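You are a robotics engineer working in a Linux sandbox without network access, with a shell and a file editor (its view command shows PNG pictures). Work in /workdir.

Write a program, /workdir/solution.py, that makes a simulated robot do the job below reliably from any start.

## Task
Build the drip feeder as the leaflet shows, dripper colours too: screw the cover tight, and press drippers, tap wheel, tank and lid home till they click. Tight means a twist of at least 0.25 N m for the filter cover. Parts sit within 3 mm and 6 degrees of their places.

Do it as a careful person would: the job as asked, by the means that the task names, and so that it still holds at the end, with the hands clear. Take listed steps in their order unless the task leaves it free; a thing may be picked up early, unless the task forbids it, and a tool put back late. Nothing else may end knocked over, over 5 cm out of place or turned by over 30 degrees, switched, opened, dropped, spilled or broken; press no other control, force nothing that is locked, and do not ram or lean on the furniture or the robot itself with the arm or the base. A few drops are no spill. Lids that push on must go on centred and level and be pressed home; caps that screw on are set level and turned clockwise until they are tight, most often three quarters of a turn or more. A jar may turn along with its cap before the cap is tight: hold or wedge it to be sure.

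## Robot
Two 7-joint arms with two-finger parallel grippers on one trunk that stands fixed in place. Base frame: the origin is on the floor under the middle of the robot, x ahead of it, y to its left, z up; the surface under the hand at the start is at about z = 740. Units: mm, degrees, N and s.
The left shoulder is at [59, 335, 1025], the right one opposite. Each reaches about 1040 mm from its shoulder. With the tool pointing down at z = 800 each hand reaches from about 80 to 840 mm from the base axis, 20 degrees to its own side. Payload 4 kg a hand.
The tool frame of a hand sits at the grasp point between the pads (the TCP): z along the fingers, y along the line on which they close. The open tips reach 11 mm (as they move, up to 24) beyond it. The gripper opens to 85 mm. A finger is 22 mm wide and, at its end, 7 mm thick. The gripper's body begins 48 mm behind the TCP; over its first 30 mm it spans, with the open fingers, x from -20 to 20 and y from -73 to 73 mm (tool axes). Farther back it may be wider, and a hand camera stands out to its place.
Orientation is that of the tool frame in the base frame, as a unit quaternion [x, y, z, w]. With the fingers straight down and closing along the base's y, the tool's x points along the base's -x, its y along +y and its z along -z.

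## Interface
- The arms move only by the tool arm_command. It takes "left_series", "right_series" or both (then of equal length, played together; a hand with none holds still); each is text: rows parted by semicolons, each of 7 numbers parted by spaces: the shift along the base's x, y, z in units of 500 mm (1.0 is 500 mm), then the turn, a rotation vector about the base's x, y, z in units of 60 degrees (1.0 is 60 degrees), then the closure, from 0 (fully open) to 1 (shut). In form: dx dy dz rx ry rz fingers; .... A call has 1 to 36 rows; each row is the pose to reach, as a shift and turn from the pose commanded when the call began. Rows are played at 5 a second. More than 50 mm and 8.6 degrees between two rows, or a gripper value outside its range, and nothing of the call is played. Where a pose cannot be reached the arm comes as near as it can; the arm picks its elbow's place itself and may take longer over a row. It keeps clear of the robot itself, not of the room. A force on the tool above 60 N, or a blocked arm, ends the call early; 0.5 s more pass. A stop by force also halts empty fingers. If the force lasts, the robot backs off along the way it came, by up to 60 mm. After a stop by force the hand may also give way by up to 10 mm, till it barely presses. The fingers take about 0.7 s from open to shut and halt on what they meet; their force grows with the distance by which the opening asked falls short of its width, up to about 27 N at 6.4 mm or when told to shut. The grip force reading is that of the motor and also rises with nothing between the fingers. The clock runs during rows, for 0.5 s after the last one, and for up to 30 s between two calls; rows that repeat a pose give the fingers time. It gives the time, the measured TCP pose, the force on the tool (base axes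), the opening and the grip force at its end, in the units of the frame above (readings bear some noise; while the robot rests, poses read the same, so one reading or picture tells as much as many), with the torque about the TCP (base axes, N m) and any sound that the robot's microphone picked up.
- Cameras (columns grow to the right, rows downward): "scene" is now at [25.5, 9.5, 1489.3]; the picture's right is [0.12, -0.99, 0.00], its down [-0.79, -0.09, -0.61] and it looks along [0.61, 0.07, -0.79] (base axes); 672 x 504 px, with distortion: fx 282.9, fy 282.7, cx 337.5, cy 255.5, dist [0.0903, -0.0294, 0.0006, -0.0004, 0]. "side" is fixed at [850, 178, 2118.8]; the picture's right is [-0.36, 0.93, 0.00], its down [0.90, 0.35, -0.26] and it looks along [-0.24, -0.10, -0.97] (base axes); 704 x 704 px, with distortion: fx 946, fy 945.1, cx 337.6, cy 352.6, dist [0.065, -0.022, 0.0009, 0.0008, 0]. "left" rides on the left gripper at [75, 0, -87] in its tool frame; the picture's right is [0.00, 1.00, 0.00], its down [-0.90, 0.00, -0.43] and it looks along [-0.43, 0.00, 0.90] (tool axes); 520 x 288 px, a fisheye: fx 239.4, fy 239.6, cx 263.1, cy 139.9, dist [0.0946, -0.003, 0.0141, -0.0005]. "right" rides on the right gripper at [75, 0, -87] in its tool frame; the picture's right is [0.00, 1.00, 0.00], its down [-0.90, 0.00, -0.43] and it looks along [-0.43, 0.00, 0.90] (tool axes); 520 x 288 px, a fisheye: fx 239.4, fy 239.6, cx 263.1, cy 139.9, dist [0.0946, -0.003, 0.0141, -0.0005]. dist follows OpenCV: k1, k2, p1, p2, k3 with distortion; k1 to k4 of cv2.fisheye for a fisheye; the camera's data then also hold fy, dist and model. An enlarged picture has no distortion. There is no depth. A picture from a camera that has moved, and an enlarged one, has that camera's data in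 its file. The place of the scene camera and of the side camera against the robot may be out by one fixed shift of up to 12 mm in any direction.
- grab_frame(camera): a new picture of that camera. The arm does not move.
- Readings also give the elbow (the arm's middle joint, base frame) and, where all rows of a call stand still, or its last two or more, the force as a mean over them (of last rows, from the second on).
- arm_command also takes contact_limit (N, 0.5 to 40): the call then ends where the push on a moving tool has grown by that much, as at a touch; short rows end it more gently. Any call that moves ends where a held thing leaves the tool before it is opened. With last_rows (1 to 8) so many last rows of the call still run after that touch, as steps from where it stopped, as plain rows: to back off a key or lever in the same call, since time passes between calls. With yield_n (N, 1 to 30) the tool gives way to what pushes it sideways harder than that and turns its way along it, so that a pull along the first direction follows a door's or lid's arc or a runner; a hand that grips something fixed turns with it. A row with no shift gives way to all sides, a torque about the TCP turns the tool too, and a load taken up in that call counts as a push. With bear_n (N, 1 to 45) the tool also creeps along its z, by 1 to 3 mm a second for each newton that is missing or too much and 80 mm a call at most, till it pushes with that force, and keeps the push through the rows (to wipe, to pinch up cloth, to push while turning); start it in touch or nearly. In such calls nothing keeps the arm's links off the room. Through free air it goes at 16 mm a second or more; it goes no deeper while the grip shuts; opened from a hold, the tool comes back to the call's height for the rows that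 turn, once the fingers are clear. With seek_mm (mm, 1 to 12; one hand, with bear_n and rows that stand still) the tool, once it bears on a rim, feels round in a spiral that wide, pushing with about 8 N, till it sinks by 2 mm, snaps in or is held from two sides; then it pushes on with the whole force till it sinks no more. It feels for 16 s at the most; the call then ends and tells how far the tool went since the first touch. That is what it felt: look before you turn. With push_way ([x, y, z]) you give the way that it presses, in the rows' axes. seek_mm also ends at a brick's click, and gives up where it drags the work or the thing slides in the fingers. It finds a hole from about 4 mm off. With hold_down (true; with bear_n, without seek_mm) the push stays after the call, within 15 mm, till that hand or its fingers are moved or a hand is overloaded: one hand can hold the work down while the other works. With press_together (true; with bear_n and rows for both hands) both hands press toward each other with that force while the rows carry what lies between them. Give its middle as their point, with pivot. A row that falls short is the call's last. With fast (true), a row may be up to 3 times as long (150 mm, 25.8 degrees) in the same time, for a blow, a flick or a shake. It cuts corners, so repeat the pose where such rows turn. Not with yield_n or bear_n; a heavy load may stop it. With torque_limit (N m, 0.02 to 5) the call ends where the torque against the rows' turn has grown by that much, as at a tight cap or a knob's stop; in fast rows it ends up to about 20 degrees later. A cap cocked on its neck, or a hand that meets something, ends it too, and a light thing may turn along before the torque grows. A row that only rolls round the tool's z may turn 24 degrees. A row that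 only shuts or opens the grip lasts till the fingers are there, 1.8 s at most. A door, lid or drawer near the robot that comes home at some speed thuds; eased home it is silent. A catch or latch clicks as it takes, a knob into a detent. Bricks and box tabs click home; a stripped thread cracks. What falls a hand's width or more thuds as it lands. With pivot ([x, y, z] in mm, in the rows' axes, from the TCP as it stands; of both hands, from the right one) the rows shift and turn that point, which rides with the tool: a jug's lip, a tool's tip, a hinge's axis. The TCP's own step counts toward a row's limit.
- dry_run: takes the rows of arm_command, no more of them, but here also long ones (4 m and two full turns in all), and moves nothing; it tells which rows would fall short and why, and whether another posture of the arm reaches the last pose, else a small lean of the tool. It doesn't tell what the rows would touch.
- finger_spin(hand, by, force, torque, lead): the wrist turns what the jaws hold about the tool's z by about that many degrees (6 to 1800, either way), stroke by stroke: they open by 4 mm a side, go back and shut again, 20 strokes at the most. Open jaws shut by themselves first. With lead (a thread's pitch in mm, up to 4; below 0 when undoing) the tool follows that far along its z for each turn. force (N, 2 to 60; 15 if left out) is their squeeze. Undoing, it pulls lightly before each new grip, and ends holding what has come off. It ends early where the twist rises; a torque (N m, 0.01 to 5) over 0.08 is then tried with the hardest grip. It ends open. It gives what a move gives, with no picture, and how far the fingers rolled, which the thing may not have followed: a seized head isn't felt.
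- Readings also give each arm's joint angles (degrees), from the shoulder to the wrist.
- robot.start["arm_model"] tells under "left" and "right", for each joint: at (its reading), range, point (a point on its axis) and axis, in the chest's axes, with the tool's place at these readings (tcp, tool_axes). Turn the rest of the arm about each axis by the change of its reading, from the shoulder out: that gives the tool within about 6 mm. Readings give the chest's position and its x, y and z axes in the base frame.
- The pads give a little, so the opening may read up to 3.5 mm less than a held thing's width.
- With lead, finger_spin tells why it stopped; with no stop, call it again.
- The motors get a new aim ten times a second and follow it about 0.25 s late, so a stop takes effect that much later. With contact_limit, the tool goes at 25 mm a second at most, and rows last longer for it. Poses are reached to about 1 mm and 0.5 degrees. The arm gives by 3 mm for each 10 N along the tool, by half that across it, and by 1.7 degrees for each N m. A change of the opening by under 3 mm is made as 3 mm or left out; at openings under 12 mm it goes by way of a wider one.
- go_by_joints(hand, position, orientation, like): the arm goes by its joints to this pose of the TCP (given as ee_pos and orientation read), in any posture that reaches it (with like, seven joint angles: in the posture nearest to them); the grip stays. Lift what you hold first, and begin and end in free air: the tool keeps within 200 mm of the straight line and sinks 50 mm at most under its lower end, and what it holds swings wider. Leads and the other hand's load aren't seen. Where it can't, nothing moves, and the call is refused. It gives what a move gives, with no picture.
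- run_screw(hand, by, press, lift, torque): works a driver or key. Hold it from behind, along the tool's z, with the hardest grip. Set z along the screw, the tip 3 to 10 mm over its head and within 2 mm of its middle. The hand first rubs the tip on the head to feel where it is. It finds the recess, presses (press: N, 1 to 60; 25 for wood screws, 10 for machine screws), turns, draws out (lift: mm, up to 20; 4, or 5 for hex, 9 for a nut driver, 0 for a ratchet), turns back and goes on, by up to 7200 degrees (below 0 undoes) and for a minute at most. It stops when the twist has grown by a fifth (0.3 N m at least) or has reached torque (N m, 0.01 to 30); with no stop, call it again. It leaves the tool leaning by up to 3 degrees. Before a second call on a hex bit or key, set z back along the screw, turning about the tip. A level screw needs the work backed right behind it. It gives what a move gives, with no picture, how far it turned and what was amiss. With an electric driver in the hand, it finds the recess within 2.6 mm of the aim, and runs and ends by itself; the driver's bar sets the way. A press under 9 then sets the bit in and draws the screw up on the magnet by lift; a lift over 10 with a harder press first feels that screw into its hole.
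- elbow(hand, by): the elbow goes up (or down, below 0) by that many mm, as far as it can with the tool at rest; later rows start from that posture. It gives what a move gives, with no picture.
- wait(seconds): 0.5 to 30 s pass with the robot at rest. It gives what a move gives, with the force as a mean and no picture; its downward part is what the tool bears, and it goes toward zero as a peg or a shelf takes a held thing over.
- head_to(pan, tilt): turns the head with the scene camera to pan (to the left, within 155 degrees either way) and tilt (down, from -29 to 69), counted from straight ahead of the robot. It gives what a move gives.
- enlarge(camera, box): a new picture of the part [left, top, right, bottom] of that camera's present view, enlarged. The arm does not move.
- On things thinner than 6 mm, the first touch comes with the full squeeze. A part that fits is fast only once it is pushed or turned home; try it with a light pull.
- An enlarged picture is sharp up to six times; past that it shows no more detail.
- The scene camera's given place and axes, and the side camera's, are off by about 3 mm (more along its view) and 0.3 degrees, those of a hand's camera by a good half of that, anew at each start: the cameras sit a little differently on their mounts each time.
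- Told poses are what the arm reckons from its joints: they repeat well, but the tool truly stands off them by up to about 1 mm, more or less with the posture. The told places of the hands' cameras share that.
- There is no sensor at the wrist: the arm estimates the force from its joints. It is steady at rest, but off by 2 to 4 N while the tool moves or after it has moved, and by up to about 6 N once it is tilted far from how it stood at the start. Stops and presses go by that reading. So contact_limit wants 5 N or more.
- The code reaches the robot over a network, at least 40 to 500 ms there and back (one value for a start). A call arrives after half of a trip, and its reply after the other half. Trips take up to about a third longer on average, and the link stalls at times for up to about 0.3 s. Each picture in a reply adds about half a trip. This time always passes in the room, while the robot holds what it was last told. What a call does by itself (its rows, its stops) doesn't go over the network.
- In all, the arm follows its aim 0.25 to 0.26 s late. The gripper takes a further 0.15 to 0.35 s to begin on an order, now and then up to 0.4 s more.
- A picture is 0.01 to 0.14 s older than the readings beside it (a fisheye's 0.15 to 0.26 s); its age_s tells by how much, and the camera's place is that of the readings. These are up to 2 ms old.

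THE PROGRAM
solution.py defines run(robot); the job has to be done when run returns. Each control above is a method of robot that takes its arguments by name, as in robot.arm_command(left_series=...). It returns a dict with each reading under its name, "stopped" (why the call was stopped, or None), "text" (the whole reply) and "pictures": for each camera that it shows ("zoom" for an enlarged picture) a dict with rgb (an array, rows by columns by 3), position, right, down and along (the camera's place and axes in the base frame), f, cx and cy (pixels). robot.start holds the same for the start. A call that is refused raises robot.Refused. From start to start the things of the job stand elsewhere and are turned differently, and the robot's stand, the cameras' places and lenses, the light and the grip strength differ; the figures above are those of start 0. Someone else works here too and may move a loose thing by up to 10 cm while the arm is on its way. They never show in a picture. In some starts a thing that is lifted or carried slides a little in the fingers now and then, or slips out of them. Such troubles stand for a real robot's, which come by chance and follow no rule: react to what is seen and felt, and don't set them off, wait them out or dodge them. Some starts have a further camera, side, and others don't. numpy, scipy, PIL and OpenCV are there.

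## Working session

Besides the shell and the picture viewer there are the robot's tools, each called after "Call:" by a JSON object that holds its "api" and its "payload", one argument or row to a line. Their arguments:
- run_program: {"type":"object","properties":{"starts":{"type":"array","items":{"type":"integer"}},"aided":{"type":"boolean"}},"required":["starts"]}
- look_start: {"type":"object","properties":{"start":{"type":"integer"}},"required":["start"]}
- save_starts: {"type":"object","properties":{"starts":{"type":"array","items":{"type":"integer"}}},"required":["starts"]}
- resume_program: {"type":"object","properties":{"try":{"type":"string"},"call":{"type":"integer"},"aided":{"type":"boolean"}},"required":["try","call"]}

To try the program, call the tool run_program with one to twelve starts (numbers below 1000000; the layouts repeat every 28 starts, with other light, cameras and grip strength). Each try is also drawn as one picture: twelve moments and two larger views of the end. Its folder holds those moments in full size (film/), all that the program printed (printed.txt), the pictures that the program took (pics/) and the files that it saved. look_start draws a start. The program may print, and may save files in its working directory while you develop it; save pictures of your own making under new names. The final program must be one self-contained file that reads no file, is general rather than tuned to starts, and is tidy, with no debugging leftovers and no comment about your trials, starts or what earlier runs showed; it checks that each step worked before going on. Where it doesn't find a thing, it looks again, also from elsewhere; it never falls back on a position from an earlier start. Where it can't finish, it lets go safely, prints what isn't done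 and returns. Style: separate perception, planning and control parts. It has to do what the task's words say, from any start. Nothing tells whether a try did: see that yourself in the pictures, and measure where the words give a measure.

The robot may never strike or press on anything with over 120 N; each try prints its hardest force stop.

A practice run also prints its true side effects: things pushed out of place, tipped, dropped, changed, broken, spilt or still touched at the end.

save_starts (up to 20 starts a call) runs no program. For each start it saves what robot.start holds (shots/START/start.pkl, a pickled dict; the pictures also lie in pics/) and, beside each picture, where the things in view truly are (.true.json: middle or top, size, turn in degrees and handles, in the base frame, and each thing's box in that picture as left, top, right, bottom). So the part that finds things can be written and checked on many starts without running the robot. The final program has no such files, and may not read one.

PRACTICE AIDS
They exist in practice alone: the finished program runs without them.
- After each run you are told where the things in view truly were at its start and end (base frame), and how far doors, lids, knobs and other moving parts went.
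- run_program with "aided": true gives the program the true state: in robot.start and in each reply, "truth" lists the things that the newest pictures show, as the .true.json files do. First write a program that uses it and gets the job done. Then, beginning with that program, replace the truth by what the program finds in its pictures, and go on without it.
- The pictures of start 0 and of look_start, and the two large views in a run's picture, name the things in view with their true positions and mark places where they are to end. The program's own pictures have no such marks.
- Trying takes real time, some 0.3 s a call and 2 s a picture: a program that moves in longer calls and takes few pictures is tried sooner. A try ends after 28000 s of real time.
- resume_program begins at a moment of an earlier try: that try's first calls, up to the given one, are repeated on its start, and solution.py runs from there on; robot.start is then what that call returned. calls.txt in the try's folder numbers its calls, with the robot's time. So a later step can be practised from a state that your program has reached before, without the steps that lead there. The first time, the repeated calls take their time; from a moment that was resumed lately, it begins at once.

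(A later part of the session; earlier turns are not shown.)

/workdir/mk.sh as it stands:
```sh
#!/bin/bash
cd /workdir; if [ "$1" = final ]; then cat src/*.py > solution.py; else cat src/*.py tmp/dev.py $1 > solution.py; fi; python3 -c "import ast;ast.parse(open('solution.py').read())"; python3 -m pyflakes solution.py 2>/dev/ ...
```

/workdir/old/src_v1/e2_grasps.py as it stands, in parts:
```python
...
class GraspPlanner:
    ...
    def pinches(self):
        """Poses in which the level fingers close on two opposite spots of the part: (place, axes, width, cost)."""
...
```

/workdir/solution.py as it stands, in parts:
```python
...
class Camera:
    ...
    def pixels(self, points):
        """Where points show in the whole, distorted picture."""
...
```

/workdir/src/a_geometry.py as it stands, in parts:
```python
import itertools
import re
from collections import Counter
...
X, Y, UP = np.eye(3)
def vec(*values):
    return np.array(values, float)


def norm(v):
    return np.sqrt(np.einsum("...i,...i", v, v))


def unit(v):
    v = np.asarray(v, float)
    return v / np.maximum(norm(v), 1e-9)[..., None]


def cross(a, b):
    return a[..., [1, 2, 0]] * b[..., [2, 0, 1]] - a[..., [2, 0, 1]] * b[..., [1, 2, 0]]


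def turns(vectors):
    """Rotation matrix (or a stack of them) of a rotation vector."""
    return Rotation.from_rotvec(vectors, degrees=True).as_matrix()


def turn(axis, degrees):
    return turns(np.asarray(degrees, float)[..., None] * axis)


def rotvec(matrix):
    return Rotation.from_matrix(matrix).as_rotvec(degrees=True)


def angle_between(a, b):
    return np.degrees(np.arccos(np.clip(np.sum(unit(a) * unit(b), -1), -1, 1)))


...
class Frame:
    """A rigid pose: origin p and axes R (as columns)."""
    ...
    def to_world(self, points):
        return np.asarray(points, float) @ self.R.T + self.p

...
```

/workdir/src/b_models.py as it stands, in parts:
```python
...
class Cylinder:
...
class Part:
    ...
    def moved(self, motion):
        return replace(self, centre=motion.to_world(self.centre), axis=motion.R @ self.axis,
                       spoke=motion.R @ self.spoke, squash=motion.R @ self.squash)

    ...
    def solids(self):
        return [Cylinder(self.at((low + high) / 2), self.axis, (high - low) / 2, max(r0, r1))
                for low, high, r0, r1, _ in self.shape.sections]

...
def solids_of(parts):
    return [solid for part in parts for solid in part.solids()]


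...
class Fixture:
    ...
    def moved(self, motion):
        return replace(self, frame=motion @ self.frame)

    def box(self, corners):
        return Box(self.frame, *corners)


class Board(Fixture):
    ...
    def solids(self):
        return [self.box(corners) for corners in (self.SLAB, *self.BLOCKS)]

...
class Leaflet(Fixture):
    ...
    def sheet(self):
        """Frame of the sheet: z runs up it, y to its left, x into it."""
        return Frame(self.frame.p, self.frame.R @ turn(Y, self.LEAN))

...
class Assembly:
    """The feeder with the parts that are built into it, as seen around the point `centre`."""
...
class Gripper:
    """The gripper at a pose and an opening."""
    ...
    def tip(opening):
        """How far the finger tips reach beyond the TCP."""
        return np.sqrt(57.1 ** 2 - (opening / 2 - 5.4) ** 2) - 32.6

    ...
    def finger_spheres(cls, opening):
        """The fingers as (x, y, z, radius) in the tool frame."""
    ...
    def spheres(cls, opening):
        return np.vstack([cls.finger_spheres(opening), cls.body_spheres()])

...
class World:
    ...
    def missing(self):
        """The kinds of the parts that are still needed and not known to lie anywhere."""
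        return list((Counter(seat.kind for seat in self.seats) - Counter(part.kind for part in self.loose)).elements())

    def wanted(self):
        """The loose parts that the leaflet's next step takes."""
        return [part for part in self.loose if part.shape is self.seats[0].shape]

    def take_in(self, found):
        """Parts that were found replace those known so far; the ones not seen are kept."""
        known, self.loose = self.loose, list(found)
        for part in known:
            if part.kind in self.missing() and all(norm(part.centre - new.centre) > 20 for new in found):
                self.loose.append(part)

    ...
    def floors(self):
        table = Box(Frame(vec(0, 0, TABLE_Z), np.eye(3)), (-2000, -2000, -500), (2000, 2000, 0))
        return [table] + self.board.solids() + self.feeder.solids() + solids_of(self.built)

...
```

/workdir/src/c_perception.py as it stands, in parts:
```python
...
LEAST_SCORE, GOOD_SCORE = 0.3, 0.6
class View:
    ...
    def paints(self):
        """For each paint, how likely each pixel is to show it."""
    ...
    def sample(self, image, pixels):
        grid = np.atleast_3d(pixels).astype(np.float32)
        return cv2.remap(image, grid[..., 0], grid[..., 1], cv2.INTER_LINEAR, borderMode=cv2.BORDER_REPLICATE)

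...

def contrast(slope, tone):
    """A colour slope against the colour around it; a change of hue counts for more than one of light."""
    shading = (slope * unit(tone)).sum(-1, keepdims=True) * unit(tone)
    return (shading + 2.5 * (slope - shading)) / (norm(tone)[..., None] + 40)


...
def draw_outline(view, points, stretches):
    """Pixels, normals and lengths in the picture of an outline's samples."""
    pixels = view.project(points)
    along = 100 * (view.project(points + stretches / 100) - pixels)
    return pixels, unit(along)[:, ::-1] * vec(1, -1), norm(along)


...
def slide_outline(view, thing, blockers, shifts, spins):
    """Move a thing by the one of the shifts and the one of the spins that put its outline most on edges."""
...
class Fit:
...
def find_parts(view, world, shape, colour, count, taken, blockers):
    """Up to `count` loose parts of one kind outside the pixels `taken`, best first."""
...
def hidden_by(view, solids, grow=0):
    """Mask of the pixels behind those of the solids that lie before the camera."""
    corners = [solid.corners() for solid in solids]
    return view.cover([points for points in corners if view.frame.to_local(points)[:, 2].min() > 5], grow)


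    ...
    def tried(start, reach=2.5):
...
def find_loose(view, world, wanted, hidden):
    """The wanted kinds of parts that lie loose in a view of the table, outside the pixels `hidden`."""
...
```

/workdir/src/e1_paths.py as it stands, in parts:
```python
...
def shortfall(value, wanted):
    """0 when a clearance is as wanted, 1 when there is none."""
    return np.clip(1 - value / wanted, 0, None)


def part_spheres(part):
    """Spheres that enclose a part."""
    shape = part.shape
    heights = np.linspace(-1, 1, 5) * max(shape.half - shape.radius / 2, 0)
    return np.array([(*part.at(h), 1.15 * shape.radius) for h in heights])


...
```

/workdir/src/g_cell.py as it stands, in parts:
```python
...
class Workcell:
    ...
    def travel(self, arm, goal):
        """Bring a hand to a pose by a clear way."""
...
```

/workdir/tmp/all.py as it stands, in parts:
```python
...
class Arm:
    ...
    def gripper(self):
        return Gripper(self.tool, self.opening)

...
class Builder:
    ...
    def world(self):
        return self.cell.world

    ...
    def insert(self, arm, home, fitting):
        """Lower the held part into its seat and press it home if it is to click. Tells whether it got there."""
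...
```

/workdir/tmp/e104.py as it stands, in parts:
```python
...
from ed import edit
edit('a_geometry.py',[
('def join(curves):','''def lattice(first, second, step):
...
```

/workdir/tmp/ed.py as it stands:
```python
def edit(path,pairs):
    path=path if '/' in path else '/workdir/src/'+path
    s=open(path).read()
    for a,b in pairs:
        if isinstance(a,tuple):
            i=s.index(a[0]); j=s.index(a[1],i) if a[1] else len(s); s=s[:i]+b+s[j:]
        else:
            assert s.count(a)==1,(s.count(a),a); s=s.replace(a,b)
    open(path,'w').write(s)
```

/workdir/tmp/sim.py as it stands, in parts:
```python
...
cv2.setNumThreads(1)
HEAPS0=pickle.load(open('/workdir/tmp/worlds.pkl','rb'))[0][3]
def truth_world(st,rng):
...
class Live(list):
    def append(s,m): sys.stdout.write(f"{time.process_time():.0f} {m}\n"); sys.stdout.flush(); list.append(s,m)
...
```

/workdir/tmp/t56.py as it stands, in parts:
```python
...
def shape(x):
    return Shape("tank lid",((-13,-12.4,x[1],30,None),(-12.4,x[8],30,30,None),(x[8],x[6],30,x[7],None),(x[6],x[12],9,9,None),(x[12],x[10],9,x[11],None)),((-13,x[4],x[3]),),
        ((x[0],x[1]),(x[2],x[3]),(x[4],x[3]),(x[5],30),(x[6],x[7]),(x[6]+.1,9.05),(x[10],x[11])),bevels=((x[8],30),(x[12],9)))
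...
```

```bash
cd /workdir && awk 'length>120 {print FILENAME":"FNR": "$0}' src/*.py
```

```text
src/b_models.py:140:               ((-24.6, 29.2), (-24.1, 27), (5.25, 27), (5.5, 4.9), (9.6, 28.9), (9.75, 13.05), (24.6, 13.05), (23.6, 7.5)),
src/b_models.py:343:         return [self.box(self.PLATE), *(Cylinder((a + b) / 2, unit(b - a), norm(b - a) / 2, radius) for a, b, radius in rods),
src/b_models.py:394:         return Assembly(self.feeder.moved(motion), [part.moved(motion) for part in self.parts], motion.to_world(self.centre))
src/c_perception.py:105:         sideways = np.linspace(-0.5, 0.5, int(breadth / 2) + 2)[:, None, None, None] * breadth * normals[:, None, ::-1] * vec(1, -1)
src/c_perception.py:200:     across, along = (np.abs((pixels * ways).sum(1)[:, None] - ways @ pixels.T) for ways in (normals, normals[:, ::-1] * vec(1, -1)))
src/c_perception.py:307:     labels, count = ndimage.label(ndimage.binary_opening((view.sample(view.paints["table"], pixels) > 0.5) & shown, iterations=4))
src/c_perception.py:521:     return found if found.score > LEAST_SCORE + 0.05 and norm(found.centre - part.centre) < 2.5 * part.shape.size else None
src/c_perception.py:548:         fits += [tried(replace(start, centre=part.centre + shift * axes[:, 0])) for shift in (0, 4, -4, 8, -8) for start in swung]
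src/c_perception.py:551:             fits += [tried(slide_outline(view, start, blockers, shifts, turn(across, np.arange(-7.0, 7.1))), 1.2) for start in swung[:3]]
src/c_perception.py:590:         for part in find_parts(view, world, shape, colour, wanted.count((shape, colour)), taken | alike, world.floors()[1:]):
src/e1_paths.py:60:     return start.p + np.outer(travel, goal.p - start.p), turns(np.outer(travel, rotvec(swing))) @ start.R @ turn(UP, travel * twist)
src/e1_paths.py:130:         poses = [end.shifted(rise * UP - back * end.R[:, 2]) for back, rise in ((70, 30), (20, 110)) for end in (start, goal)]
src/e1_paths.py:156:         return max((60 * unit(way) for way in (back, back + UP, UP, UP + back + inward / 2, back + inward / 2)), key=merit)
src/e2_grasps.py:73:     points = np.vstack([(rims[:, 0] + share * (rims[:, 1] - rims[:, 0])).reshape(-1, 3) for share in np.linspace(0, 1, 11)])
src/e2_grasps.py:76:     for yaw, lean in [*itertools.product(yaws, [0.0]), *itertools.product(yaws[::2], (20.0, -20.0, 40.0, -40.0, 55.0, 68.0))]:
src/e2_grasps.py:89:                 cost = skew / 10 + max(skew - 18, 0) / 4 + norm(middle[::2]) / 8 + 3 * shortfall(overlap, 5) + abs(lean) / 40
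src/e2_grasps.py:90:                 pinches.append((cost, Frame(part.centre + R @ vec(aside, middle[1], depth - Gripper.tip(width)), R), width))
src/e2_grasps.py:265:     """The arm, and its poses before and at the cover with this middle, that best screw it down; None if none reaches it."""
src/g_cell.py:22:         spheres = [Gripper.spheres(arm.opening), part_spheres(arm.load) if arm.load else Gripper.finger_spheres(arm.asked_opening)]
src/g_cell.py:45:         """Bring a hand to its parking place. If it finds no way, it backs off, so that the next try starts elsewhere."""
src/g_cell.py:52:             self.travel(arm, goals[np.argmin([cost + np.abs(joints - arm.joints).max() / 100 for joints, cost in rated])])
src/g_cell.py:144:         panel = leaflet.sheet.to_world([(0, 0, 0), (0, -leaflet.WIDTH / 2, 0), (0, -leaflet.WIDTH / 4, leaflet.LENGTH / 3)])
src/g_cell.py:159:         world.take_in(find_loose(view, world, [seat.kind for seat in world.seats], hidden_by(view, solids_of(self.doubted))))
src/g_cell.py:175:                  for x, yaw in ((470, 180), (640, 0), (370, 0)) for arm in self.arms for y in (130, 480) if world.missing())
src/g_cell.py:178:             world.loose += find_loose(view, world, world.missing(), hidden_by(view, arm.gripper.solids() + solids_of(world.loose), 3))
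src/g_cell.py:220:         """Look aslant at a part that was let go, `rise` over its seat. Gives it as it sits, and whether that is right."""
src/g_cell.py:229:         if norm(cross(part.centre - wanted.centre, unit(part.centre - view.eye))) > 2.7 or angle_between(part.axis, UP) > 5.5:
```

```bash
cd /workdir && cat > tmp/e1.py <<'E'
import sys; sys.path.insert(0,'/workdir/tmp')
from ed import edit
edit('a_geometry.py',[('import itertools\n','''"""Builds the drip feeder of the leaflet with a two-armed robot.

Models      the shapes of the kit's parts, the fixtures and the gripper, and what is known of the table
Perception  fits these models to the paints and edges of the head's and the hands' pictures
Planning    chooses arms, grasps and clear paths
Control     moves the arms, takes the leaflet's steps in order, checks each by sight, sound and feel,
            and looks at the table afresh after trouble
"""
import itertools
''')])
edit('b_models.py',[('''(9.75, 13.05), (24.6, 13.05), (23.6, 7.5)),''','''(9.75, 13.05),
               (24.6, 13.05), (23.6, 7.5)),'''),
('''        return [self.box(self.PLATE), *(Cylinder((a + b) / 2, unit(b - a), norm(b - a) / 2, radius) for a, b, radius in rods),
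                self.box(self.MANIFOLD)]''','''        cylinders = [Cylinder((a + b) / 2, unit(b - a), norm(b - a) / 2, radius) for a, b, radius in rods]
        return [self.box(self.PLATE), *cylinders, self.box(self.MANIFOLD)]'''),
('''        return Assembly(self.feeder.moved(motion), [part.moved(motion) for part in self.parts], motion.to_world(self.centre))''',
'''        parts = [part.moved(motion) for part in self.parts]
        return Assembly(self.feeder.moved(motion), parts, motion.to_world(self.centre))''')])
edit('c_perception.py',[('''        sideways = np.linspace(-0.5, 0.5, int(breadth / 2) + 2)[:, None, None, None] * breadth * normals[:, None, ::-1] * vec(1, -1)
''','''        sideways = [share * breadth * square_to(normals)[:, None] for share in np.linspace(-0.5, 0.5, int(breadth / 2) + 2)]
'''.replace('''        sideways = [share * breadth * square_to(normals)[:, None] for share in np.linspace(-0.5, 0.5, int(breadth / 2) + 2)]
''','''        tangents = square_to(normals)[:, None]
        sideways = [share * breadth * tangents for share in np.linspace(-0.5, 0.5, int(breadth / 2) + 2)]
''')),
('''def contrast(slope, tone):''','''def square_to(directions):
    """Directions in a picture, turned by a right angle."""
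    return directions[:, ::-1] * vec(1, -1)


def contrast(slope, tone):'''),
('''    return pixels, unit(along)[:, ::-1] * vec(1, -1), norm(along)''','''    return pixels, square_to(unit(along)), norm(along)'''),
('''for ways in (normals, normals[:, ::-1] * vec(1, -1)))''','''for ways in (normals, square_to(normals)))'''),
('''    labels, count = ndimage.label(ndimage.binary_opening((view.sample(view.paints["table"], pixels) > 0.5) & shown, iterations=4))
''','''    bare = (view.sample(view.paints["table"], pixels) > 0.5) & shown
    labels, _ = ndimage.label(ndimage.binary_opening(bare, iterations=4))
'''),
('''    return found if found.score > LEAST_SCORE + 0.05 and norm(found.centre - part.centre) < 2.5 * part.shape.size else None
''','''    near = norm(found.centre - part.centre) < 2.5 * part.shape.size
    return found if near and found.score > LEAST_SCORE + 0.05 else None
'''),
('''        fits += [tried(replace(start, centre=part.centre + shift * axes[:, 0])) for shift in (0, 4, -4, 8, -8) for start in swung]
''','''        fits += [tried(replace(start, centre=part.centre + shift * axes[:, 0]))
                 for shift in (0, 4, -4, 8, -8) for start in swung]
'''),
('''            fits += [tried(slide_outline(view, start, blockers, shifts, turn(across, np.arange(-7.0, 7.1))), 1.2) for start in swung[:3]]
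''','''            spins = turn(across, np.arange(-7.0, 7.1))
            fits += [tried(slide_outline(view, start, blockers, shifts, spins), 1.2) for start in swung[:3]]
'''),
('''        for part in find_parts(view, world, shape, colour, wanted.count((shape, colour)), taken | alike, world.floors()[1:]):
''','''        count = wanted.count((shape, colour))
        for part in find_parts(view, world, shape, colour, count, taken | alike, world.floors()[1:]):
''')])
edit('e1_paths.py',[('''    return start.p + np.outer(travel, goal.p - start.p), turns(np.outer(travel, rotvec(swing))) @ start.R @ turn(UP, travel * twist)
''','''    return (start.p + np.outer(travel, goal.p - start.p),
            turns(np.outer(travel, rotvec(swing))) @ start.R @ turn(UP, travel * twist))
'''),
('''end.R[:, 2]) for back, rise in ((70, 30), (20, 110)) for end in (start, goal)]''','''end.R[:, 2])
                 for back, rise in ((70, 30), (20, 110)) for end in (start, goal)]'''),
('''        return max((60 * unit(way) for way in (back, back + UP, UP, UP + back + inward / 2, back + inward / 2)), key=merit)''',
'''        ways = back, back + UP, UP, UP + back + inward / 2, back + inward / 2
        return max((60 * unit(way) for way in ways), key=merit)''')])
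edit('e2_grasps.py',[('''.reshape(-1, 3) for share in np.linspace(0, 1, 11)])''','''.reshape(-1, 3)
                        for share in np.linspace(0, 1, 11)])'''),
('''    for yaw, lean in [*itertools.product(yaws, [0.0]), *itertools.product(yaws[::2], (20.0, -20.0, 40.0, -40.0, 55.0, 68.0))]:
''','''    leans = 20.0, -20.0, 40.0, -40.0, 55.0, 68.0
    for yaw, lean in [*itertools.product(yaws, [0.0]), *itertools.product(yaws[::2], leans)]:
'''),
('''                cost = skew / 10 + max(skew - 18, 0) / 4 + norm(middle[::2]) / 8 + 3 * shortfall(overlap, 5) + abs(lean) / 40
                pinches.append((cost, Frame(part.centre + R @ vec(aside, middle[1], depth - Gripper.tip(width)), R), width))
''','''                cost = (skew / 10 + max(skew - 18, 0) / 4 + norm(middle[::2]) / 8 + 3 * shortfall(overlap, 5)
                        + abs(lean) / 40)
                place = part.centre + R @ vec(aside, middle[1], depth - Gripper.tip(width))
                pinches.append((cost, Frame(place, R), width))
'''),
('''    """The arm, and its poses before and at the cover with this middle, that best screw it down; None if none reaches it."""''',
'''    """The best arm to screw down the cover with this middle, and its poses before and at it; or None."""''')])
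edit('g_cell.py',[('''        spheres = [Gripper.spheres(arm.opening), part_spheres(arm.load) if arm.load else Gripper.finger_spheres(arm.asked_opening)]
''','''        spheres = [Gripper.spheres(arm.opening),
                   part_spheres(arm.load) if arm.load else Gripper.finger_spheres(arm.asked_opening)]
'''),
('''        """Bring a hand to its parking place. If it finds no way, it backs off, so that the next try starts elsewhere."""''',
'''        """Bring a hand to its parking place. With no way there it backs off, so that the next try starts elsewhere."""'''),
('''        try:
            self.travel(arm, goals[np.argmin([cost + np.abs(joints - arm.joints).max() / 100 for joints, cost in rated])])
''','''        costs = [cost + np.abs(joints - arm.joints).max() / 100 for joints, cost in rated]
        try:
            self.travel(arm, goals[np.argmin(costs)])
'''),
('''        panel = leaflet.sheet.to_world([(0, 0, 0), (0, -leaflet.WIDTH / 2, 0), (0, -leaflet.WIDTH / 4, leaflet.LENGTH / 3)])
''','''        panel = leaflet.sheet.to_world([(0, 0, 0), (0, -leaflet.WIDTH / 2, 0),
                                        (0, -leaflet.WIDTH / 4, leaflet.LENGTH / 3)])
'''),
('''        world.take_in(find_loose(view, world, [seat.kind for seat in world.seats], hidden_by(view, solids_of(self.doubted))))
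''','''        kinds = [seat.kind for seat in world.seats]
        world.take_in(find_loose(view, world, kinds, hidden_by(view, solids_of(self.doubted))))
'''),
('''for arm in self.arms for y in (130, 480) if world.missing())''','''for arm in self.arms for y in (130, 480)
                 if world.missing())'''),
('''            world.loose += find_loose(view, world, world.missing(), hidden_by(view, arm.gripper.solids() + solids_of(world.loose), 3))
''','''            hidden = hidden_by(view, arm.gripper.solids() + solids_of(world.loose), 3)
            world.loose += find_loose(view, world, world.missing(), hidden)
'''),
('''        """Look aslant at a part that was let go, `rise` over its seat. Gives it as it sits, and whether that is right."""''',
'''        """Look aslant at a part let go `rise` over its seat. Gives it as it sits, and whether that is right."""'''),
('''        if norm(cross(part.centre - wanted.centre, unit(part.centre - view.eye))) > 2.7 or angle_between(part.axis, UP) > 5.5:
''','''        offset = norm(cross(part.centre - wanted.centre, unit(part.centre - view.eye)))   # across the line of sight
        if offset > 2.7 or angle_between(part.axis, UP) > 5.5:
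''')])
E
python3 tmp/e1.py; ./mk.sh; awk 'length>120 {print FILENAME":"FNR": "$0}' src/*.py; export OMP_NUM_THREADS=1 OPENBLAS_NUM_THREADS=1; (timeout 500 python3 tmp/t47.py 0 6 '024_start*' > tmp/o0.txt 2>&1 &) ; timeout 500 python3 tmp/sim.py 1 3 2>&1 | tail -5 | cut -c1-300; sleep 3; cat tmp/o0.txt
```

```text
src/c_perception.py:206:     across, along = (np.abs((pixels * ways).sum(1)[:, None] - ways @ pixels.T) for ways in (normals, square_to(normals)))
The drip feeder is built.
 3 70s rows 1301 green L4 blue dR5 blue dR5 red drR8 red dr~R2 red drR5 (via) green ~R2 green R5 tap whR2 filterR3 orangeR3 filterL1 feed tL2 tank lL2
BAD 024_start101/d038 red dripper [ 1.1 -0.7 -3. ] 0 0.64
BAD 024_start103/d024 blue dripper [-2.5 -3.1 -1.6] 0 0.79
35 median 1.33 time 1.37
```

```bash
cd /workdir && python3 - <<'E'
import sys; sys.path.insert(0,'/workdir/tmp')
from ed import edit
edit('c_perception.py',[('''ways @ pixels.T) for ways in (normals, square_to(normals)))''','''ways @ pixels.T)
                     for ways in (normals, square_to(normals)))''')])
E
./mk.sh final; python3 -c "import solution" && md5sum solution.py && cp solution.py old/final_v1.py
```

```text
54594cf5db1d91b2bf0ca840598f4aa9  solution.py
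```

Call:
{"api": "run_program", "payload": {
  "starts": [200,201,202,203,204,205,206,207,208,209,210,211],
  "aided": false
}}

```text
start 200: the program ran to its end; ended at 1009 s after 435 calls; force stops 0; side effects: none; picture: runs/025_start200/film.png
truly, at the start (base frame, mm): filter screen middle [532.0, 273.0, 776.0], turned 18.0 degrees; orange seal middle [611.0, 174.0, 756.0], turned -10.0 degrees; filter cover middle [506.0, 361.0, 772.0], turned 123.0 degrees; feed tank middle [710.0, 239.0, 777.0], turned -70.0 degrees; tank lid middle [698.0, 117.0, 763.0], turned 159.0 degrees; tap wheel middle [672.0, -309.0, 757.0], turned 26.0 degrees; red dripper middle [501.0, -356.0, 750.0], turned 64.0 degrees; green dripper middle [505.0, -180.0, 773.0], turned -90.0 degrees; blue dripper middle [590.0, -350.0, 750.0], turned 30.0 degrees; red dripper middle [438.0, -115.0, 750.0], turned 110.0 degrees; blue dripper middle [531.0, -238.0, 760.0], turned 150.0 degrees; green dripper middle [536.0, -289.0, 760.0], turned -14.0 degrees; feeder base middle [557.0, 10.0, 780.0], turned -90.0 degrees; plywood board middle [590.0, 10.0, 755.0], turned -90.0 degrees; straining cloth middle [570.0, -501.0, 760.0], its own corners [[536.0, -445.0, 741.0], [521.0, -545.0, 741.0], [592.0, -580.0, 741.0], [628.0, -405.0, 741.0]], 29% lying open
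truly, at the end (base frame, mm): filter screen middle [593.0, 56.0, 792.0], turned -33.0 degrees; orange seal middle [593.0, 56.0, 819.0], turned -21.0 degrees; filter cover middle [592.0, 55.0, 820.0], turned 10.0 degrees; feed tank middle [592.0, 55.0, 890.0], turned 111.0 degrees; tank lid middle [592.0, 55.0, 954.0], turned 129.0 degrees; tap wheel middle [593.0, -50.0, 797.0], turned 37.0 degrees; red dripper middle [518.0, 110.0, 794.0], turned 124.0 degrees; green dripper middle [518.0, 70.0, 794.0], turned -61.0 degrees; blue dripper middle [518.0, 30.0, 794.0], turned -170.0 degrees; red dripper middle [519.0, -10.0, 794.0], turned -161.0 degrees; blue dripper middle [519.0, -50.0, 794.0], turned -152.0 degrees; green dripper middle [519.0, -90.0, 794.0], turned 170.0 degrees; straining cloth middle [570.0, -501.0, 760.0], its own corners [[536.0, -445.0, 741.0], [521.0, -545.0, 741.0], [592.0, -580.0, 741.0], [628.0, -405.0, 741.0]], 29% lying open
Setback: the tap wheel has slipped out of the fingers.
The drip feeder is built.

start 201: the program ran to its end; ended at 913 s after 428 calls; force stops 0; side effects: none; picture: runs/025_start201/film.png
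truly, at the start (base frame, mm): filter screen middle [483.0, 232.0, 754.0], turned -89.0 degrees; orange seal middle [661.0, 106.0, 756.0], turned -77.0 degrees; filter cover middle [590.0, 190.0, 774.0], turned -90.0 degrees; feed tank middle [827.0, 194.0, 767.0], turned 95.0 degrees; tank lid middle [725.0, 85.0, 763.0], turned -90.0 degrees; tap wheel middle [686.0, -397.0, 757.0], turned -123.0 degrees; red dripper middle [649.0, -356.0, 760.0], turned -1.0 degrees; green dripper middle [478.0, -137.0, 750.0], turned -33.0 degrees; blue dripper middle [490.0, -210.0, 750.0], turned -21.0 degrees; red dripper middle [586.0, -325.0, 760.0], turned -26.0 degrees; blue dripper middle [537.0, -480.0, 750.0], turned -145.0 degrees; green dripper middle [592.0, -410.0, 760.0], turned 78.0 degrees; feeder base middle [607.0, -90.0, 780.0], turned -90.0 degrees; plywood board middle [640.0, -90.0, 755.0], turned -90.0 degrees
truly, at the end (base frame, mm): filter screen middle [639.0, -45.0, 792.0], turned -75.0 degrees; orange seal middle [639.0, -45.0, 819.0], turned -58.0 degrees; filter cover middle [639.0, -45.0, 820.0], turned -96.0 degrees; feed tank middle [639.0, -45.0, 890.0], turned -1.0 degrees; tank lid middle [639.0, -45.0, 954.0], turned -91.0 degrees; tap wheel middle [638.0, -150.0, 797.0], turned -90.0 degrees; red dripper middle [566.0, 11.0, 794.0], turned 134.0 degrees; green dripper middle [565.0, -29.0, 794.0], turned 68.0 degrees; blue dripper middle [565.0, -69.0, 794.0], turned 89.0 degrees; red dripper middle [564.0, -109.0, 794.0], turned 164.0 degrees; blue dripper middle [564.0, -149.0, 794.0], turned -82.0 degrees; green dripper middle [563.0, -189.0, 794.0], turned -85.0 degrees; straining cloth middle [620.0, -601.0, 760.0], its own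 corners [[586.0, -545.0, 741.0], [571.0, -645.0, 741.0], [642.0, -680.0, 741.0], [678.0, -505.0, 741.0]], 29% lying open
The drip feeder is built.

start 202: the program ran to its end; ended at 1055 s after 442 calls; force stops 0; side effects: none; picture: runs/025_start202/film.png
truly, at the start (base frame, mm): filter screen middle [441.0, 285.0, 766.0], turned 175.0 degrees; orange seal middle [596.0, 189.0, 756.0], turned -177.0 degrees; filter cover middle [559.0, 388.0, 764.0], turned 124.0 degrees; feed tank middle [765.0, 413.0, 767.0], turned -151.0 degrees; tank lid middle [699.0, 202.0, 763.0], turned -114.0 degrees; tap wheel middle [634.0, -289.0, 757.0], turned 88.0 degrees; red dripper middle [438.0, -362.0, 750.0], turned -162.0 degrees; green dripper middle [516.0, -147.0, 760.0], turned 96.0 degrees; blue dripper middle [571.0, -138.0, 761.0], turned 113.0 degrees; red dripper middle [534.0, -424.0, 750.0], turned -118.0 degrees; blue dripper middle [416.0, -72.0, 750.0], turned 11.0 degrees; green dripper middle [595.0, -299.0, 760.0], turned -37.0 degrees; feeder base middle [557.0, 10.0, 780.0], turned -90.0 degrees; plywood board middle [590.0, 10.0, 755.0], turned -90.0 degrees
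truly, at the end (base frame, mm): filter screen middle [594.0, 55.0, 792.0], turned 175.0 degrees; orange seal middle [594.0, 55.0, 819.0], turned 164.0 degrees; filter cover middle [593.0, 55.0, 820.0], turned 48.0 degrees; feed tank middle [593.0, 55.0, 890.0], turned -138.0 degrees; tank lid middle [593.0, 55.0, 954.0], turned -114.0 degrees; tap wheel middle [593.0, -50.0, 797.0], turned 101.0 degrees; red dripper middle [519.0, 110.0, 794.0], turned -151.0 degrees; green dripper middle [519.0, -90.0, 794.0], turned -67.0 degrees; blue dripper middle [519.0, -50.0, 794.0], turned -135.0 degrees; red dripper middle [519.0, -10.0, 794.0], turned 101.0 degrees; blue dripper middle [519.0, 30.0, 794.0], turned 90.0 degrees; green dripper middle [519.0, 70.0, 794.0], turned -65.0 degrees; straining cloth middle [570.0, -501.0, 760.0], its own corners [[537.0, -445.0, 741.0], [521.0, -545.0, 741.0], [592.0, -580.0, 741.0], [628.0, -405.0, 741.0]], 29% lying open
Setback: the fingers missed the tap wheel.
The drip feeder is built.

start 203: the program ran to its end; ended at 821 s after 397 calls; force stops 0; side effects: none; picture: runs/025_start203/film.png
truly, at the start (base frame, mm): filter screen middle [555.0, 95.0, 776.0], turned -90.0 degrees; orange seal middle [761.0, -115.0, 756.0], turned 65.0 degrees; filter cover middle [554.0, 278.0, 770.0], turned 131.0 degrees; feed tank middle [751.0, 85.0, 777.0], turned -78.0 degrees; tank lid middle [763.0, 31.0, 763.0], turned -72.0 degrees; tap wheel middle [776.0, -318.0, 754.0], turned -97.0 degrees; red dripper middle [491.0, -139.0, 750.0], turned 77.0 degrees; green dripper middle [584.0, -475.0, 750.0], turned 165.0 degrees; blue dripper middle [639.0, -478.0, 750.0], turned 30.0 degrees;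 red dripper middle [457.0, -175.0, 750.0], turned 6.0 degrees; blue dripper middle [586.0, -308.0, 760.0], turned -26.0 degrees; green dripper middle [509.0, -466.0, 750.0], turned 176.0 degrees; feeder base middle [607.0, -90.0, 780.0], turned -90.0 degrees; plywood board middle [640.0, -90.0, 755.0], turned -90.0 degrees
truly, at the end (base frame, mm): filter screen middle [643.0, -44.0, 792.0], turned -79.0 degrees; orange seal middle [642.0, -44.0, 819.0], turned 66.0 degrees; filter cover middle [642.0, -45.0, 820.0], turned 3.0 degrees; feed tank middle [642.0, -45.0, 890.0], turned -43.0 degrees; tank lid middle [642.0, -45.0, 954.0], turned -72.0 degrees; tap wheel middle [642.0, -150.0, 797.0], turned -26.0 degrees; red dripper middle [568.0, -110.0, 794.0], turned 175.0 degrees; green dripper middle [568.0, -190.0, 794.0], turned -100.0 degrees; blue dripper middle [568.0, -70.0, 794.0], turned 162.0 degrees; red dripper middle [568.0, 10.0, 794.0], turned -6.0 degrees; blue dripper middle [568.0, -150.0, 794.0], turned -5.0 degrees; green dripper middle [568.0, -30.0, 794.0], turned 179.0 degrees; straining cloth middle [620.0, -601.0, 760.0], its own corners [[586.0, -545.0, 741.0], [571.0, -645.0, 741.0], [642.0, -680.0, 741.0], [678.0, -505.0, 741.0]], 29% lying open
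Setback: the filter cover is not where it was.
The drip feeder is built.

start 204: the program ran to its end; ended at 1030 s after 418 calls; force stops 0; side effects: none; picture: runs/025_start204/film.png
truly, at the start (base frame, mm): filter screen middle [501.0, 369.0, 766.0], turned -170.0 degrees; orange seal middle [610.0, 226.0, 756.0], turned -179.0 degrees; filter cover middle [492.0, 298.0, 774.0], turned 171.0 degrees; feed tank middle [678.0, 171.0, 777.0], turned -101.0 degrees; tank lid middle [685.0, 118.0, 763.0], turned 66.0 degrees; tap wheel middle [666.0, -278.0, 757.0], turned -134.0 degrees; red dripper middle [540.0, -248.0, 760.0], turned -3.0 degrees; green dripper middle [481.0, -357.0, 750.0], turned 114.0 degrees; blue dripper middle [538.0, -170.0, 760.0], turned 25.0 degrees; red dripper middle [537.0, -376.0, 750.0], turned 11.0 degrees; blue dripper middle [538.0, -290.0, 760.0], turned -34.0 degrees; green dripper middle [576.0, -401.0, 750.0], turned 83.0 degrees; feeder base middle [557.0, 10.0, 780.0], turned -90.0 degrees; plywood board middle [590.0, 10.0, 755.0], turned -90.0 degrees; straining cloth middle [570.0, -501.0, 760.0], its own corners [[536.0, -445.0, 741.0], [521.0, -545.0, 741.0], [592.0, -580.0, 741.0], [628.0, -405.0, 741.0]], 29% lying open
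truly, at the end (base frame, mm): filter screen middle [592.0, 56.0, 792.0], turned 159.0 degrees; orange seal middle [592.0, 56.0, 819.0], turned 173.0 degrees; filter cover middle [592.0, 55.0, 820.0], turned 115.0 degrees; feed tank middle [592.0, 55.0, 890.0], turned -117.0 degrees; tank lid middle [592.0, 55.0, 954.0], turned 46.0 degrees; tap wheel middle [592.0, -50.0, 797.0], turned -121.0 degrees; red dripper middle [518.0, -10.0, 794.0], turned -164.0 degrees; green dripper middle [518.0, 70.0, 794.0], turned 169.0 degrees; blue dripper middle [518.0, 30.0, 794.0], turned 63.0 degrees; red dripper middle [518.0, 110.0, 794.0], turned -180.0 degrees; blue dripper middle [518.0, -50.0, 794.0], turned -135.0 degrees; green dripper middle [519.0, -90.0, 794.0], turned -155.0 degrees; straining cloth middle [570.0, -501.0, 760.0], its own corners [[536.0, -445.0, 741.0], [521.0, -545.0, 741.0], [592.0, -580.0, 741.0], [628.0, -405.0, 741.0]], 29% lying open
Setback: the fingers missed the tap wheel.
The drip feeder is built.

start 205: the program ran to its end; ended at 743 s after 359 calls; force stops 0; side effects: none; picture: runs/025_start205/film.png
truly, at the start (base frame, mm): filter screen middle [474.0, 301.0, 776.0], turned 60.0 degrees; orange seal middle [706.0, 229.0, 756.0], turned 178.0 degrees; filter cover middle [558.0, 329.0, 774.0], turned 54.0 degrees; feed tank middle [671.0, 410.0, 767.0], turned -2.0 degrees; tank lid middle [706.0, -18.0, 763.0], turned 130.0 degrees; tap wheel middle [640.0, -306.0, 757.0], turned -114.0 degrees; red dripper middle [343.0, -45.0, 751.0], turned -14.0 degrees; green dripper middle [428.0, -124.0, 750.0], turned 3.0 degrees; blue dripper middle [548.0, -153.0, 760.0], turned -6.0 degrees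; red dripper middle [621.0, -372.0, 751.0], turned 149.0 degrees; blue dripper middle [599.0, -290.0, 760.0], turned -42.0 degrees; green dripper middle [503.0, -354.0, 750.0], turned 3.0 degrees; feeder base middle [557.0, 10.0, 780.0], turned -90.0 degrees; plywood board middle [590.0, 10.0, 755.0], turned -90.0 degrees; straining cloth middle [570.0, -501.0, 760.0], its own corners [[536.0, -445.0, 741.0], [521.0, -545.0, 741.0], [592.0, -580.0, 741.0], [628.0, -405.0, 741.0]], 29% lying open
truly, at the end (base frame, mm): filter screen middle [592.0, 55.0, 792.0], turned 91.0 degrees; orange seal middle [592.0, 55.0, 819.0], turned -172.0 degrees; filter cover middle [592.0, 56.0, 820.0], turned -15.0 degrees; feed tank middle [592.0, 56.0, 890.0], turned -86.0 degrees; tank lid middle [592.0, 56.0, 954.0], turned 99.0 degrees; tap wheel middle [592.0, -49.0, 797.0], turned -114.0 degrees; red dripper middle [517.0, 110.0, 794.0], turned -60.0 degrees; green dripper middle [518.0, 70.0, 794.0], turned 119.0 degrees; blue dripper middle [518.0, 30.0, 794.0], turned -121.0 degrees; red dripper middle [518.0, -10.0, 794.0], turned 168.0 degrees; blue dripper middle [518.0, -50.0, 794.0], turned -69.0 degrees; green dripper middle [518.0, -90.0, 794.0], turned 172.0 degrees; straining cloth middle [570.0, -501.0, 760.0], its own corners [[536.0, -445.0, 741.0], [521.0, -545.0, 741.0], [592.0, -580.0, 741.0], [628.0, -405.0, 741.0]], 29% lying open
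The drip feeder is built.

start 206: the program ran to its end; ended at 779 s after 387 calls; force stops 0; side effects: none; picture: runs/025_start206/film.png
truly, at the start (base frame, mm): filter screen middle [505.0, 95.0, 776.0], turned -90.0 degrees; orange seal middle [705.0, -137.0, 756.0], turned 47.0 degrees; filter cover middle [499.0, 281.0, 769.0], turned 128.0 degrees; feed tank middle [748.0, 212.0, 771.0], turned 72.0 degrees; tank lid middle [701.0, 84.0, 763.0], turned 84.0 degrees; tap wheel middle [719.0, -347.0, 757.0], turned -50.0 degrees; red dripper middle [417.0, -175.0, 750.0], turned 2.0 degrees; green dripper middle [525.0, -251.0, 760.0], turned 73.0 degrees; blue dripper middle [565.0, -280.0, 773.0], turned -90.0 degrees; red dripper middle [434.0, -215.0, 750.0], turned 91.0 degrees; blue dripper middle [597.0, -386.0, 760.0], turned -18.0 degrees; green dripper middle [580.0, -450.0, 750.0], turned 120.0 degrees; feeder base middle [557.0, -90.0, 780.0], turned -90.0 degrees; plywood board middle [590.0, -90.0, 755.0], turned -90.0 degrees; drip feeder leaflet middle [866.0, -102.0, 873.0], turned -90.0 degrees
truly, at the end (base frame, mm): filter screen middle [594.0, -44.0, 792.0], turned -90.0 degrees; orange seal middle [595.0, -44.0, 819.0], turned 86.0 degrees; filter cover middle [593.0, -45.0, 820.0], turned 132.0 degrees; feed tank middle [593.0, -45.0, 890.0], turned 141.0 degrees; tank lid middle [593.0, -45.0, 954.0], turned 65.0 degrees; tap wheel middle [593.0, -150.0, 797.0], turned -19.0 degrees; red dripper middle [519.0, 10.0, 794.0], turned 49.0 degrees; green dripper middle [519.0, -190.0, 794.0], turned 157.0 degrees; blue dripper middle [519.0, -70.0, 794.0], turned -60.0 degrees; red dripper middle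 [519.0, -110.0, 794.0], turned 160.0 degrees; blue dripper middle [519.0, -150.0, 794.0], turned -45.0 degrees; green dripper middle [519.0, -30.0, 794.0], turned 138.0 degrees; straining cloth middle [570.0, -601.0, 760.0], its own corners [[536.0, -545.0, 741.0], [521.0, -645.0, 741.0], [592.0, -680.0, 741.0], [628.0, -505.0, 741.0]], 29% lying open
The drip feeder is built.

start 207: the program ran to its end; ended at 979 s after 453 calls; force stops 0; side effects: none; picture: runs/025_start207/film.png
truly, at the start (base frame, mm): filter screen middle [443.0, 308.0, 766.0], turned -123.0 degrees; orange seal middle [681.0, 63.0, 756.0], turned -135.0 degrees; filter cover middle [540.0, 290.0, 774.0], turned -90.0 degrees; feed tank middle [603.0, 336.0, 777.0], turned 152.0 degrees; tank lid middle [709.0, 149.0, 763.0], turned -118.0 degrees; tap wheel middle [675.0, -289.0, 757.0], turned 19.0 degrees; red dripper middle [571.0, -364.0, 750.0], turned -130.0 degrees; green dripper middle [499.0, -356.0, 750.0], turned 112.0 degrees; blue dripper middle [439.0, -35.0, 750.0], turned -106.0 degrees; red dripper middle [557.0, -149.0, 760.0], turned 140.0 degrees; blue dripper middle [442.0, -82.0, 750.0], turned 83.0 degrees; green dripper middle [572.0, -317.0, 760.0], turned 66.0 degrees; feeder base middle [557.0, 10.0, 780.0], turned -90.0 degrees; plywood board middle [590.0, 10.0, 755.0], turned -90.0 degrees
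truly, at the end (base frame, mm): filter screen middle [594.0, 55.0, 792.0], turned -103.0 degrees; orange seal middle [594.0, 55.0, 819.0], turned -126.0 degrees; filter cover middle [593.0, 55.0, 820.0], turned -110.0 degrees; feed tank middle [593.0, 55.0, 890.0], turned 107.0 degrees; tank lid middle [593.0, 55.0, 954.0], turned -148.0 degrees; tap wheel middle [593.0, -50.0, 797.0], turned 47.0 degrees; red dripper middle [519.0, 110.0, 794.0], turned 179.0 degrees; green dripper middle [519.0, 70.0, 794.0], turned -161.0 degrees; blue dripper middle [519.0, 30.0, 794.0], turned -92.0 degrees; red dripper middle [519.0, -10.0, 794.0], turned -156.0 degrees; blue dripper middle [519.0, -50.0, 794.0], turned 79.0 degrees; green dripper middle [519.0, -90.0, 794.0], turned 161.0 degrees; straining cloth middle [570.0, -501.0, 760.0], its own corners [[536.0, -445.0, 741.0], [521.0, -545.0, 741.0], [592.0, -580.0, 741.0], [628.0, -405.0, 741.0]], 29% lying open
Setback: the fingers missed the blue dripper.
Setback: the filter cover has slipped out of the fingers.
The drip feeder is built.

start 208: the program ran to its end; ended at 1047 s after 422 calls; force stops 0; side effects: none; picture: runs/025_start208/film.png
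truly, at the start (base frame, mm): filter screen middle [521.0, 41.0, 766.0], turned 84.0 degrees; orange seal middle [781.0, 50.0, 756.0], turned 139.0 degrees; filter cover middle [631.0, 378.0, 774.0], turned -177.0 degrees; feed tank middle [895.0, 309.0, 767.0], turned -84.0 degrees; tank lid middle [698.0, 252.0, 763.0], turned 67.0 degrees; tap wheel middle [726.0, -234.0, 757.0], turned -127.0 degrees; red dripper middle [515.0, -34.0, 750.0], turned 46.0 degrees; green dripper middle [539.0, -309.0, 750.0], turned 102.0 degrees; blue dripper middle [665.0, -130.0, 773.0], turned -90.0 degrees; red dripper middle [624.0, -103.0, 760.0], turned 13.0 degrees; blue dripper middle [638.0, -149.0, 760.0], turned -28.0 degrees; green dripper middle [663.0, -295.0, 751.0], turned -151.0 degrees; feeder base middle [657.0, 60.0, 780.0], turned -90.0 degrees; straining cloth middle [670.0, -451.0, 760.0], its own corners [[636.0, -395.0, 741.0], [621.0, -495.0, 741.0], [692.0, -530.0, 741.0], [728.0, -355.0, 741.0]], 29% lying open; plywood board middle [690.0, 60.0, 755.0], turned -90.0 degrees
truly, at the end (base frame, mm): filter screen middle [694.0, 106.0, 792.0], turned 114.0 degrees; orange seal middle [694.0, 106.0, 819.0], turned 118.0 degrees; filter cover middle [693.0, 105.0, 820.0], turned 125.0 degrees; feed tank middle [693.0, 105.0, 890.0], turned -11.0 degrees; tank lid middle [693.0, 105.0, 954.0], turned 37.0 degrees; tap wheel middle [693.0, 0.0, 797.0], turned -137.0 degrees; red dripper middle [619.0, 160.0, 794.0], turned 140.0 degrees; green dripper middle [619.0, 120.0, 794.0], turned 150.0 degrees; blue dripper middle [619.0, 80.0, 794.0], turned -71.0 degrees; red dripper middle [619.0, 40.0, 794.0], turned -164.0 degrees; blue dripper middle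 [619.0, 0.0, 794.0], turned -27.0 degrees; green dripper middle [619.0, -40.0, 794.0], turned -114.0 degrees; straining cloth middle [670.0, -451.0, 760.0], its own corners [[636.0, -395.0, 741.0], [621.0, -495.0, 741.0], [692.0, -530.0, 741.0], [728.0, -355.0, 741.0]], 29% lying open
The drip feeder is built.

start 209: the program ran to its end; ended at 913 s after 406 calls; force stops 0; side effects: none; picture: runs/025_start209/film.png
truly, at the start (base frame, mm): filter screen middle [505.0, 195.0, 776.0], turned -90.0 degrees; orange seal middle [676.0, 78.0, 756.0], turned 156.0 degrees; filter cover middle [498.0, 282.0, 774.0], turned 172.0 degrees; feed tank middle [651.0, 349.0, 777.0], turned -112.0 degrees; tank lid middle [697.0, 210.0, 763.0], turned 55.0 degrees; tap wheel middle [620.0, -255.0, 757.0], turned 52.0 degrees; red dripper middle [537.0, -321.0, 760.0], turned 82.0 degrees; green dripper middle [536.0, -238.0, 760.0], turned 10.0 degrees; blue dripper middle [539.0, -284.0, 760.0], turned -8.0 degrees; red dripper middle [513.0, -363.0, 750.0], turned -16.0 degrees; blue dripper middle [415.0, -130.0, 750.0], turned -101.0 degrees; green dripper middle [580.0, -358.0, 750.0], turned -141.0 degrees; feeder base middle [557.0, 10.0, 780.0], turned -90.0 degrees; plywood board middle [590.0, 10.0, 755.0], turned -90.0 degrees; straining cloth middle [570.0, -501.0, 760.0], its own corners [[536.0, -445.0, 741.0], [521.0, -545.0, 741.0], [592.0, -580.0, 741.0], [628.0, -405.0, 741.0]], 29% lying open
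truly, at the end (base frame, mm): filter screen middle [593.0, 54.0, 792.0], turned -111.0 degrees; orange seal middle [594.0, 55.0, 819.0], turned -154.0 degrees; filter cover middle [593.0, 55.0, 820.0], turned 153.0 degrees; feed tank middle [593.0, 55.0, 890.0], turned 59.0 degrees; tank lid middle [593.0, 55.0, 954.0], turned 25.0 degrees; tap wheel middle [593.0, -50.0, 797.0], turned 53.0 degrees; red dripper middle [519.0, -10.0, 794.0], turned -75.0 degrees; green dripper middle [519.0, -90.0, 794.0], turned -37.0 degrees; blue dripper middle [519.0, -50.0, 794.0], turned 26.0 degrees; red dripper middle [519.0, 110.0, 794.0], turned -170.0 degrees; blue dripper middle [519.0, 30.0, 794.0], turned -145.0 degrees; green dripper middle [519.0, 70.0, 794.0], turned 168.0 degrees; straining cloth middle [570.0, -501.0, 760.0], its own corners [[536.0, -445.0, 741.0], [521.0, -545.0, 741.0], [592.0, -580.0, 741.0], [628.0, -405.0, 741.0]], 29% lying open
The drip feeder is built.

start 210: the program ran to its end; ended at 821 s after 407 calls; force stops 0; side effects: none; picture: runs/025_start210/film.png
truly, at the start (base frame, mm): filter screen middle [613.0, 227.0, 776.0], turned 149.0 degrees; orange seal middle [781.0, 41.0, 749.0], turned 97.0 degrees; filter cover middle [503.0, 343.0, 770.0], turned 86.0 degrees; feed tank middle [852.0, 270.0, 767.0], turned 171.0 degrees; tank lid middle [741.0, 142.0, 763.0], turned -145.0 degrees; tap wheel middle [687.0, -293.0, 757.0], turned -85.0 degrees; red dripper middle [470.0, -34.0, 750.0], turned 157.0 degrees; green dripper middle [463.0, -81.0, 750.0], turned 174.0 degrees; blue dripper middle [581.0, -171.0, 760.0], turned -19.0 degrees; red dripper middle [546.0, -351.0, 750.0], turned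 156.0 degrees; blue dripper middle [604.0, -341.0, 751.0], turned -74.0 degrees; green dripper middle [584.0, -250.0, 760.0], turned -31.0 degrees; feeder base middle [607.0, 10.0, 780.0], turned -90.0 degrees; plywood board middle [640.0, 10.0, 755.0], turned -90.0 degrees
truly, at the end (base frame, mm): filter screen middle [643.0, 55.0, 792.0], turned 149.0 degrees; orange seal middle [644.0, 56.0, 819.0], turned 95.0 degrees; filter cover middle [642.0, 55.0, 820.0], turned 96.0 degrees; feed tank middle [642.0, 55.0, 890.0], turned -151.0 degrees; tank lid middle [642.0, 55.0, 954.0], turned -145.0 degrees; tap wheel middle [642.0, -50.0, 797.0], turned -64.0 degrees; red dripper middle [568.0, 110.0, 794.0], turned 31.0 degrees; green dripper middle [568.0, 70.0, 794.0], turned 150.0 degrees; blue dripper middle [568.0, -50.0, 794.0], turned -165.0 degrees; red dripper middle [568.0, -10.0, 794.0], turned 139.0 degrees; blue dripper middle [568.0, 30.0, 794.0], turned 177.0 degrees; green dripper middle [569.0, -90.0, 794.0], turned -99.0 degrees; straining cloth middle [620.0, -501.0, 760.0], its own corners [[586.0, -445.0, 741.0], [571.0, -545.0, 741.0], [642.0, -580.0, 741.0], [678.0, -405.0, 741.0]], 29% lying open
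Setback: arm_command was refused: row 1 steps farther than a row can; nothing moved.
The drip feeder is built.

start 211: the program ran to its end; ended at 907 s after 413 calls; force stops 0; side effects: none; picture: runs/025_start211/film.png
truly, at the start (base frame, mm): filter screen middle [552.0, 235.0, 776.0], turned 82.0 degrees; orange seal middle [580.0, 95.0, 756.0], turned -90.0 degrees; filter cover middle [432.0, 204.0, 769.0], turned -88.0 degrees; feed tank middle [797.0, 222.0, 767.0], turned -37.0 degrees; tank lid middle [675.0, 85.0, 763.0], turned -90.0 degrees; tap wheel middle [728.0, -342.0, 752.0], turned -56.0 degrees; red dripper middle [535.0, -306.0, 760.0], turned 7.0 degrees; green dripper middle [408.0, -194.0, 750.0], turned -100.0 degrees; blue dripper middle [568.0, -460.0, 750.0], turned -45.0 degrees; red dripper middle [413.0, -152.0, 750.0], turned -83.0 degrees; blue dripper middle [497.0, -480.0, 750.0], turned -140.0 degrees; green dripper middle [572.0, -252.0, 760.0], turned 93.0 degrees; feeder base middle [557.0, -90.0, 780.0], turned -90.0 degrees; plywood board middle [590.0, -90.0, 755.0], turned -90.0 degrees
truly, at the end (base frame, mm): filter screen middle [593.0, -45.0, 792.0], turned -38.0 degrees; orange seal middle [593.0, -46.0, 819.0], turned -100.0 degrees; filter cover middle [593.0, -45.0, 820.0], turned -137.0 degrees; feed tank middle [593.0, -45.0, 890.0], turned -25.0 degrees; tank lid middle [593.0, -45.0, 954.0], turned -70.0 degrees; tap wheel middle [593.0, -150.0, 797.0], turned 21.0 degrees; red dripper middle [519.0, -110.0, 794.0], turned 135.0 degrees; green dripper middle [519.0, -30.0, 794.0], turned -128.0 degrees; blue dripper middle [519.0, -150.0, 794.0], turned 24.0 degrees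; red dripper middle [519.0, 10.0, 794.0], turned -80.0 degrees; blue dripper middle [519.0, -70.0, 794.0], turned 46.0 degrees; green dripper middle [519.0, -190.0, 794.0], turned 160.0 degrees; straining cloth middle [570.0, -601.0, 760.0], its own corners [[536.0, -545.0, 741.0], [521.0, -645.0, 741.0], [592.0, -680.0, 741.0], [628.0, -505.0, 741.0]], 29% lying open
Setback: arm_command was refused: row 1 steps farther than a row can; nothing moved.
The drip feeder is built.
```

```bash
cd /workdir && ls runs/025_start210 | head; grep -n -i -B4 -A3 refus runs/025_start210/calls.txt runs/025_start211/calls.txt | cut -c1-140 | head -30; grep -l REFUSED runs/02*/log.txt runs/01*/log.txt
```

```text
calls.txt
film
film.png
pics
printed.txt
solution.py
```

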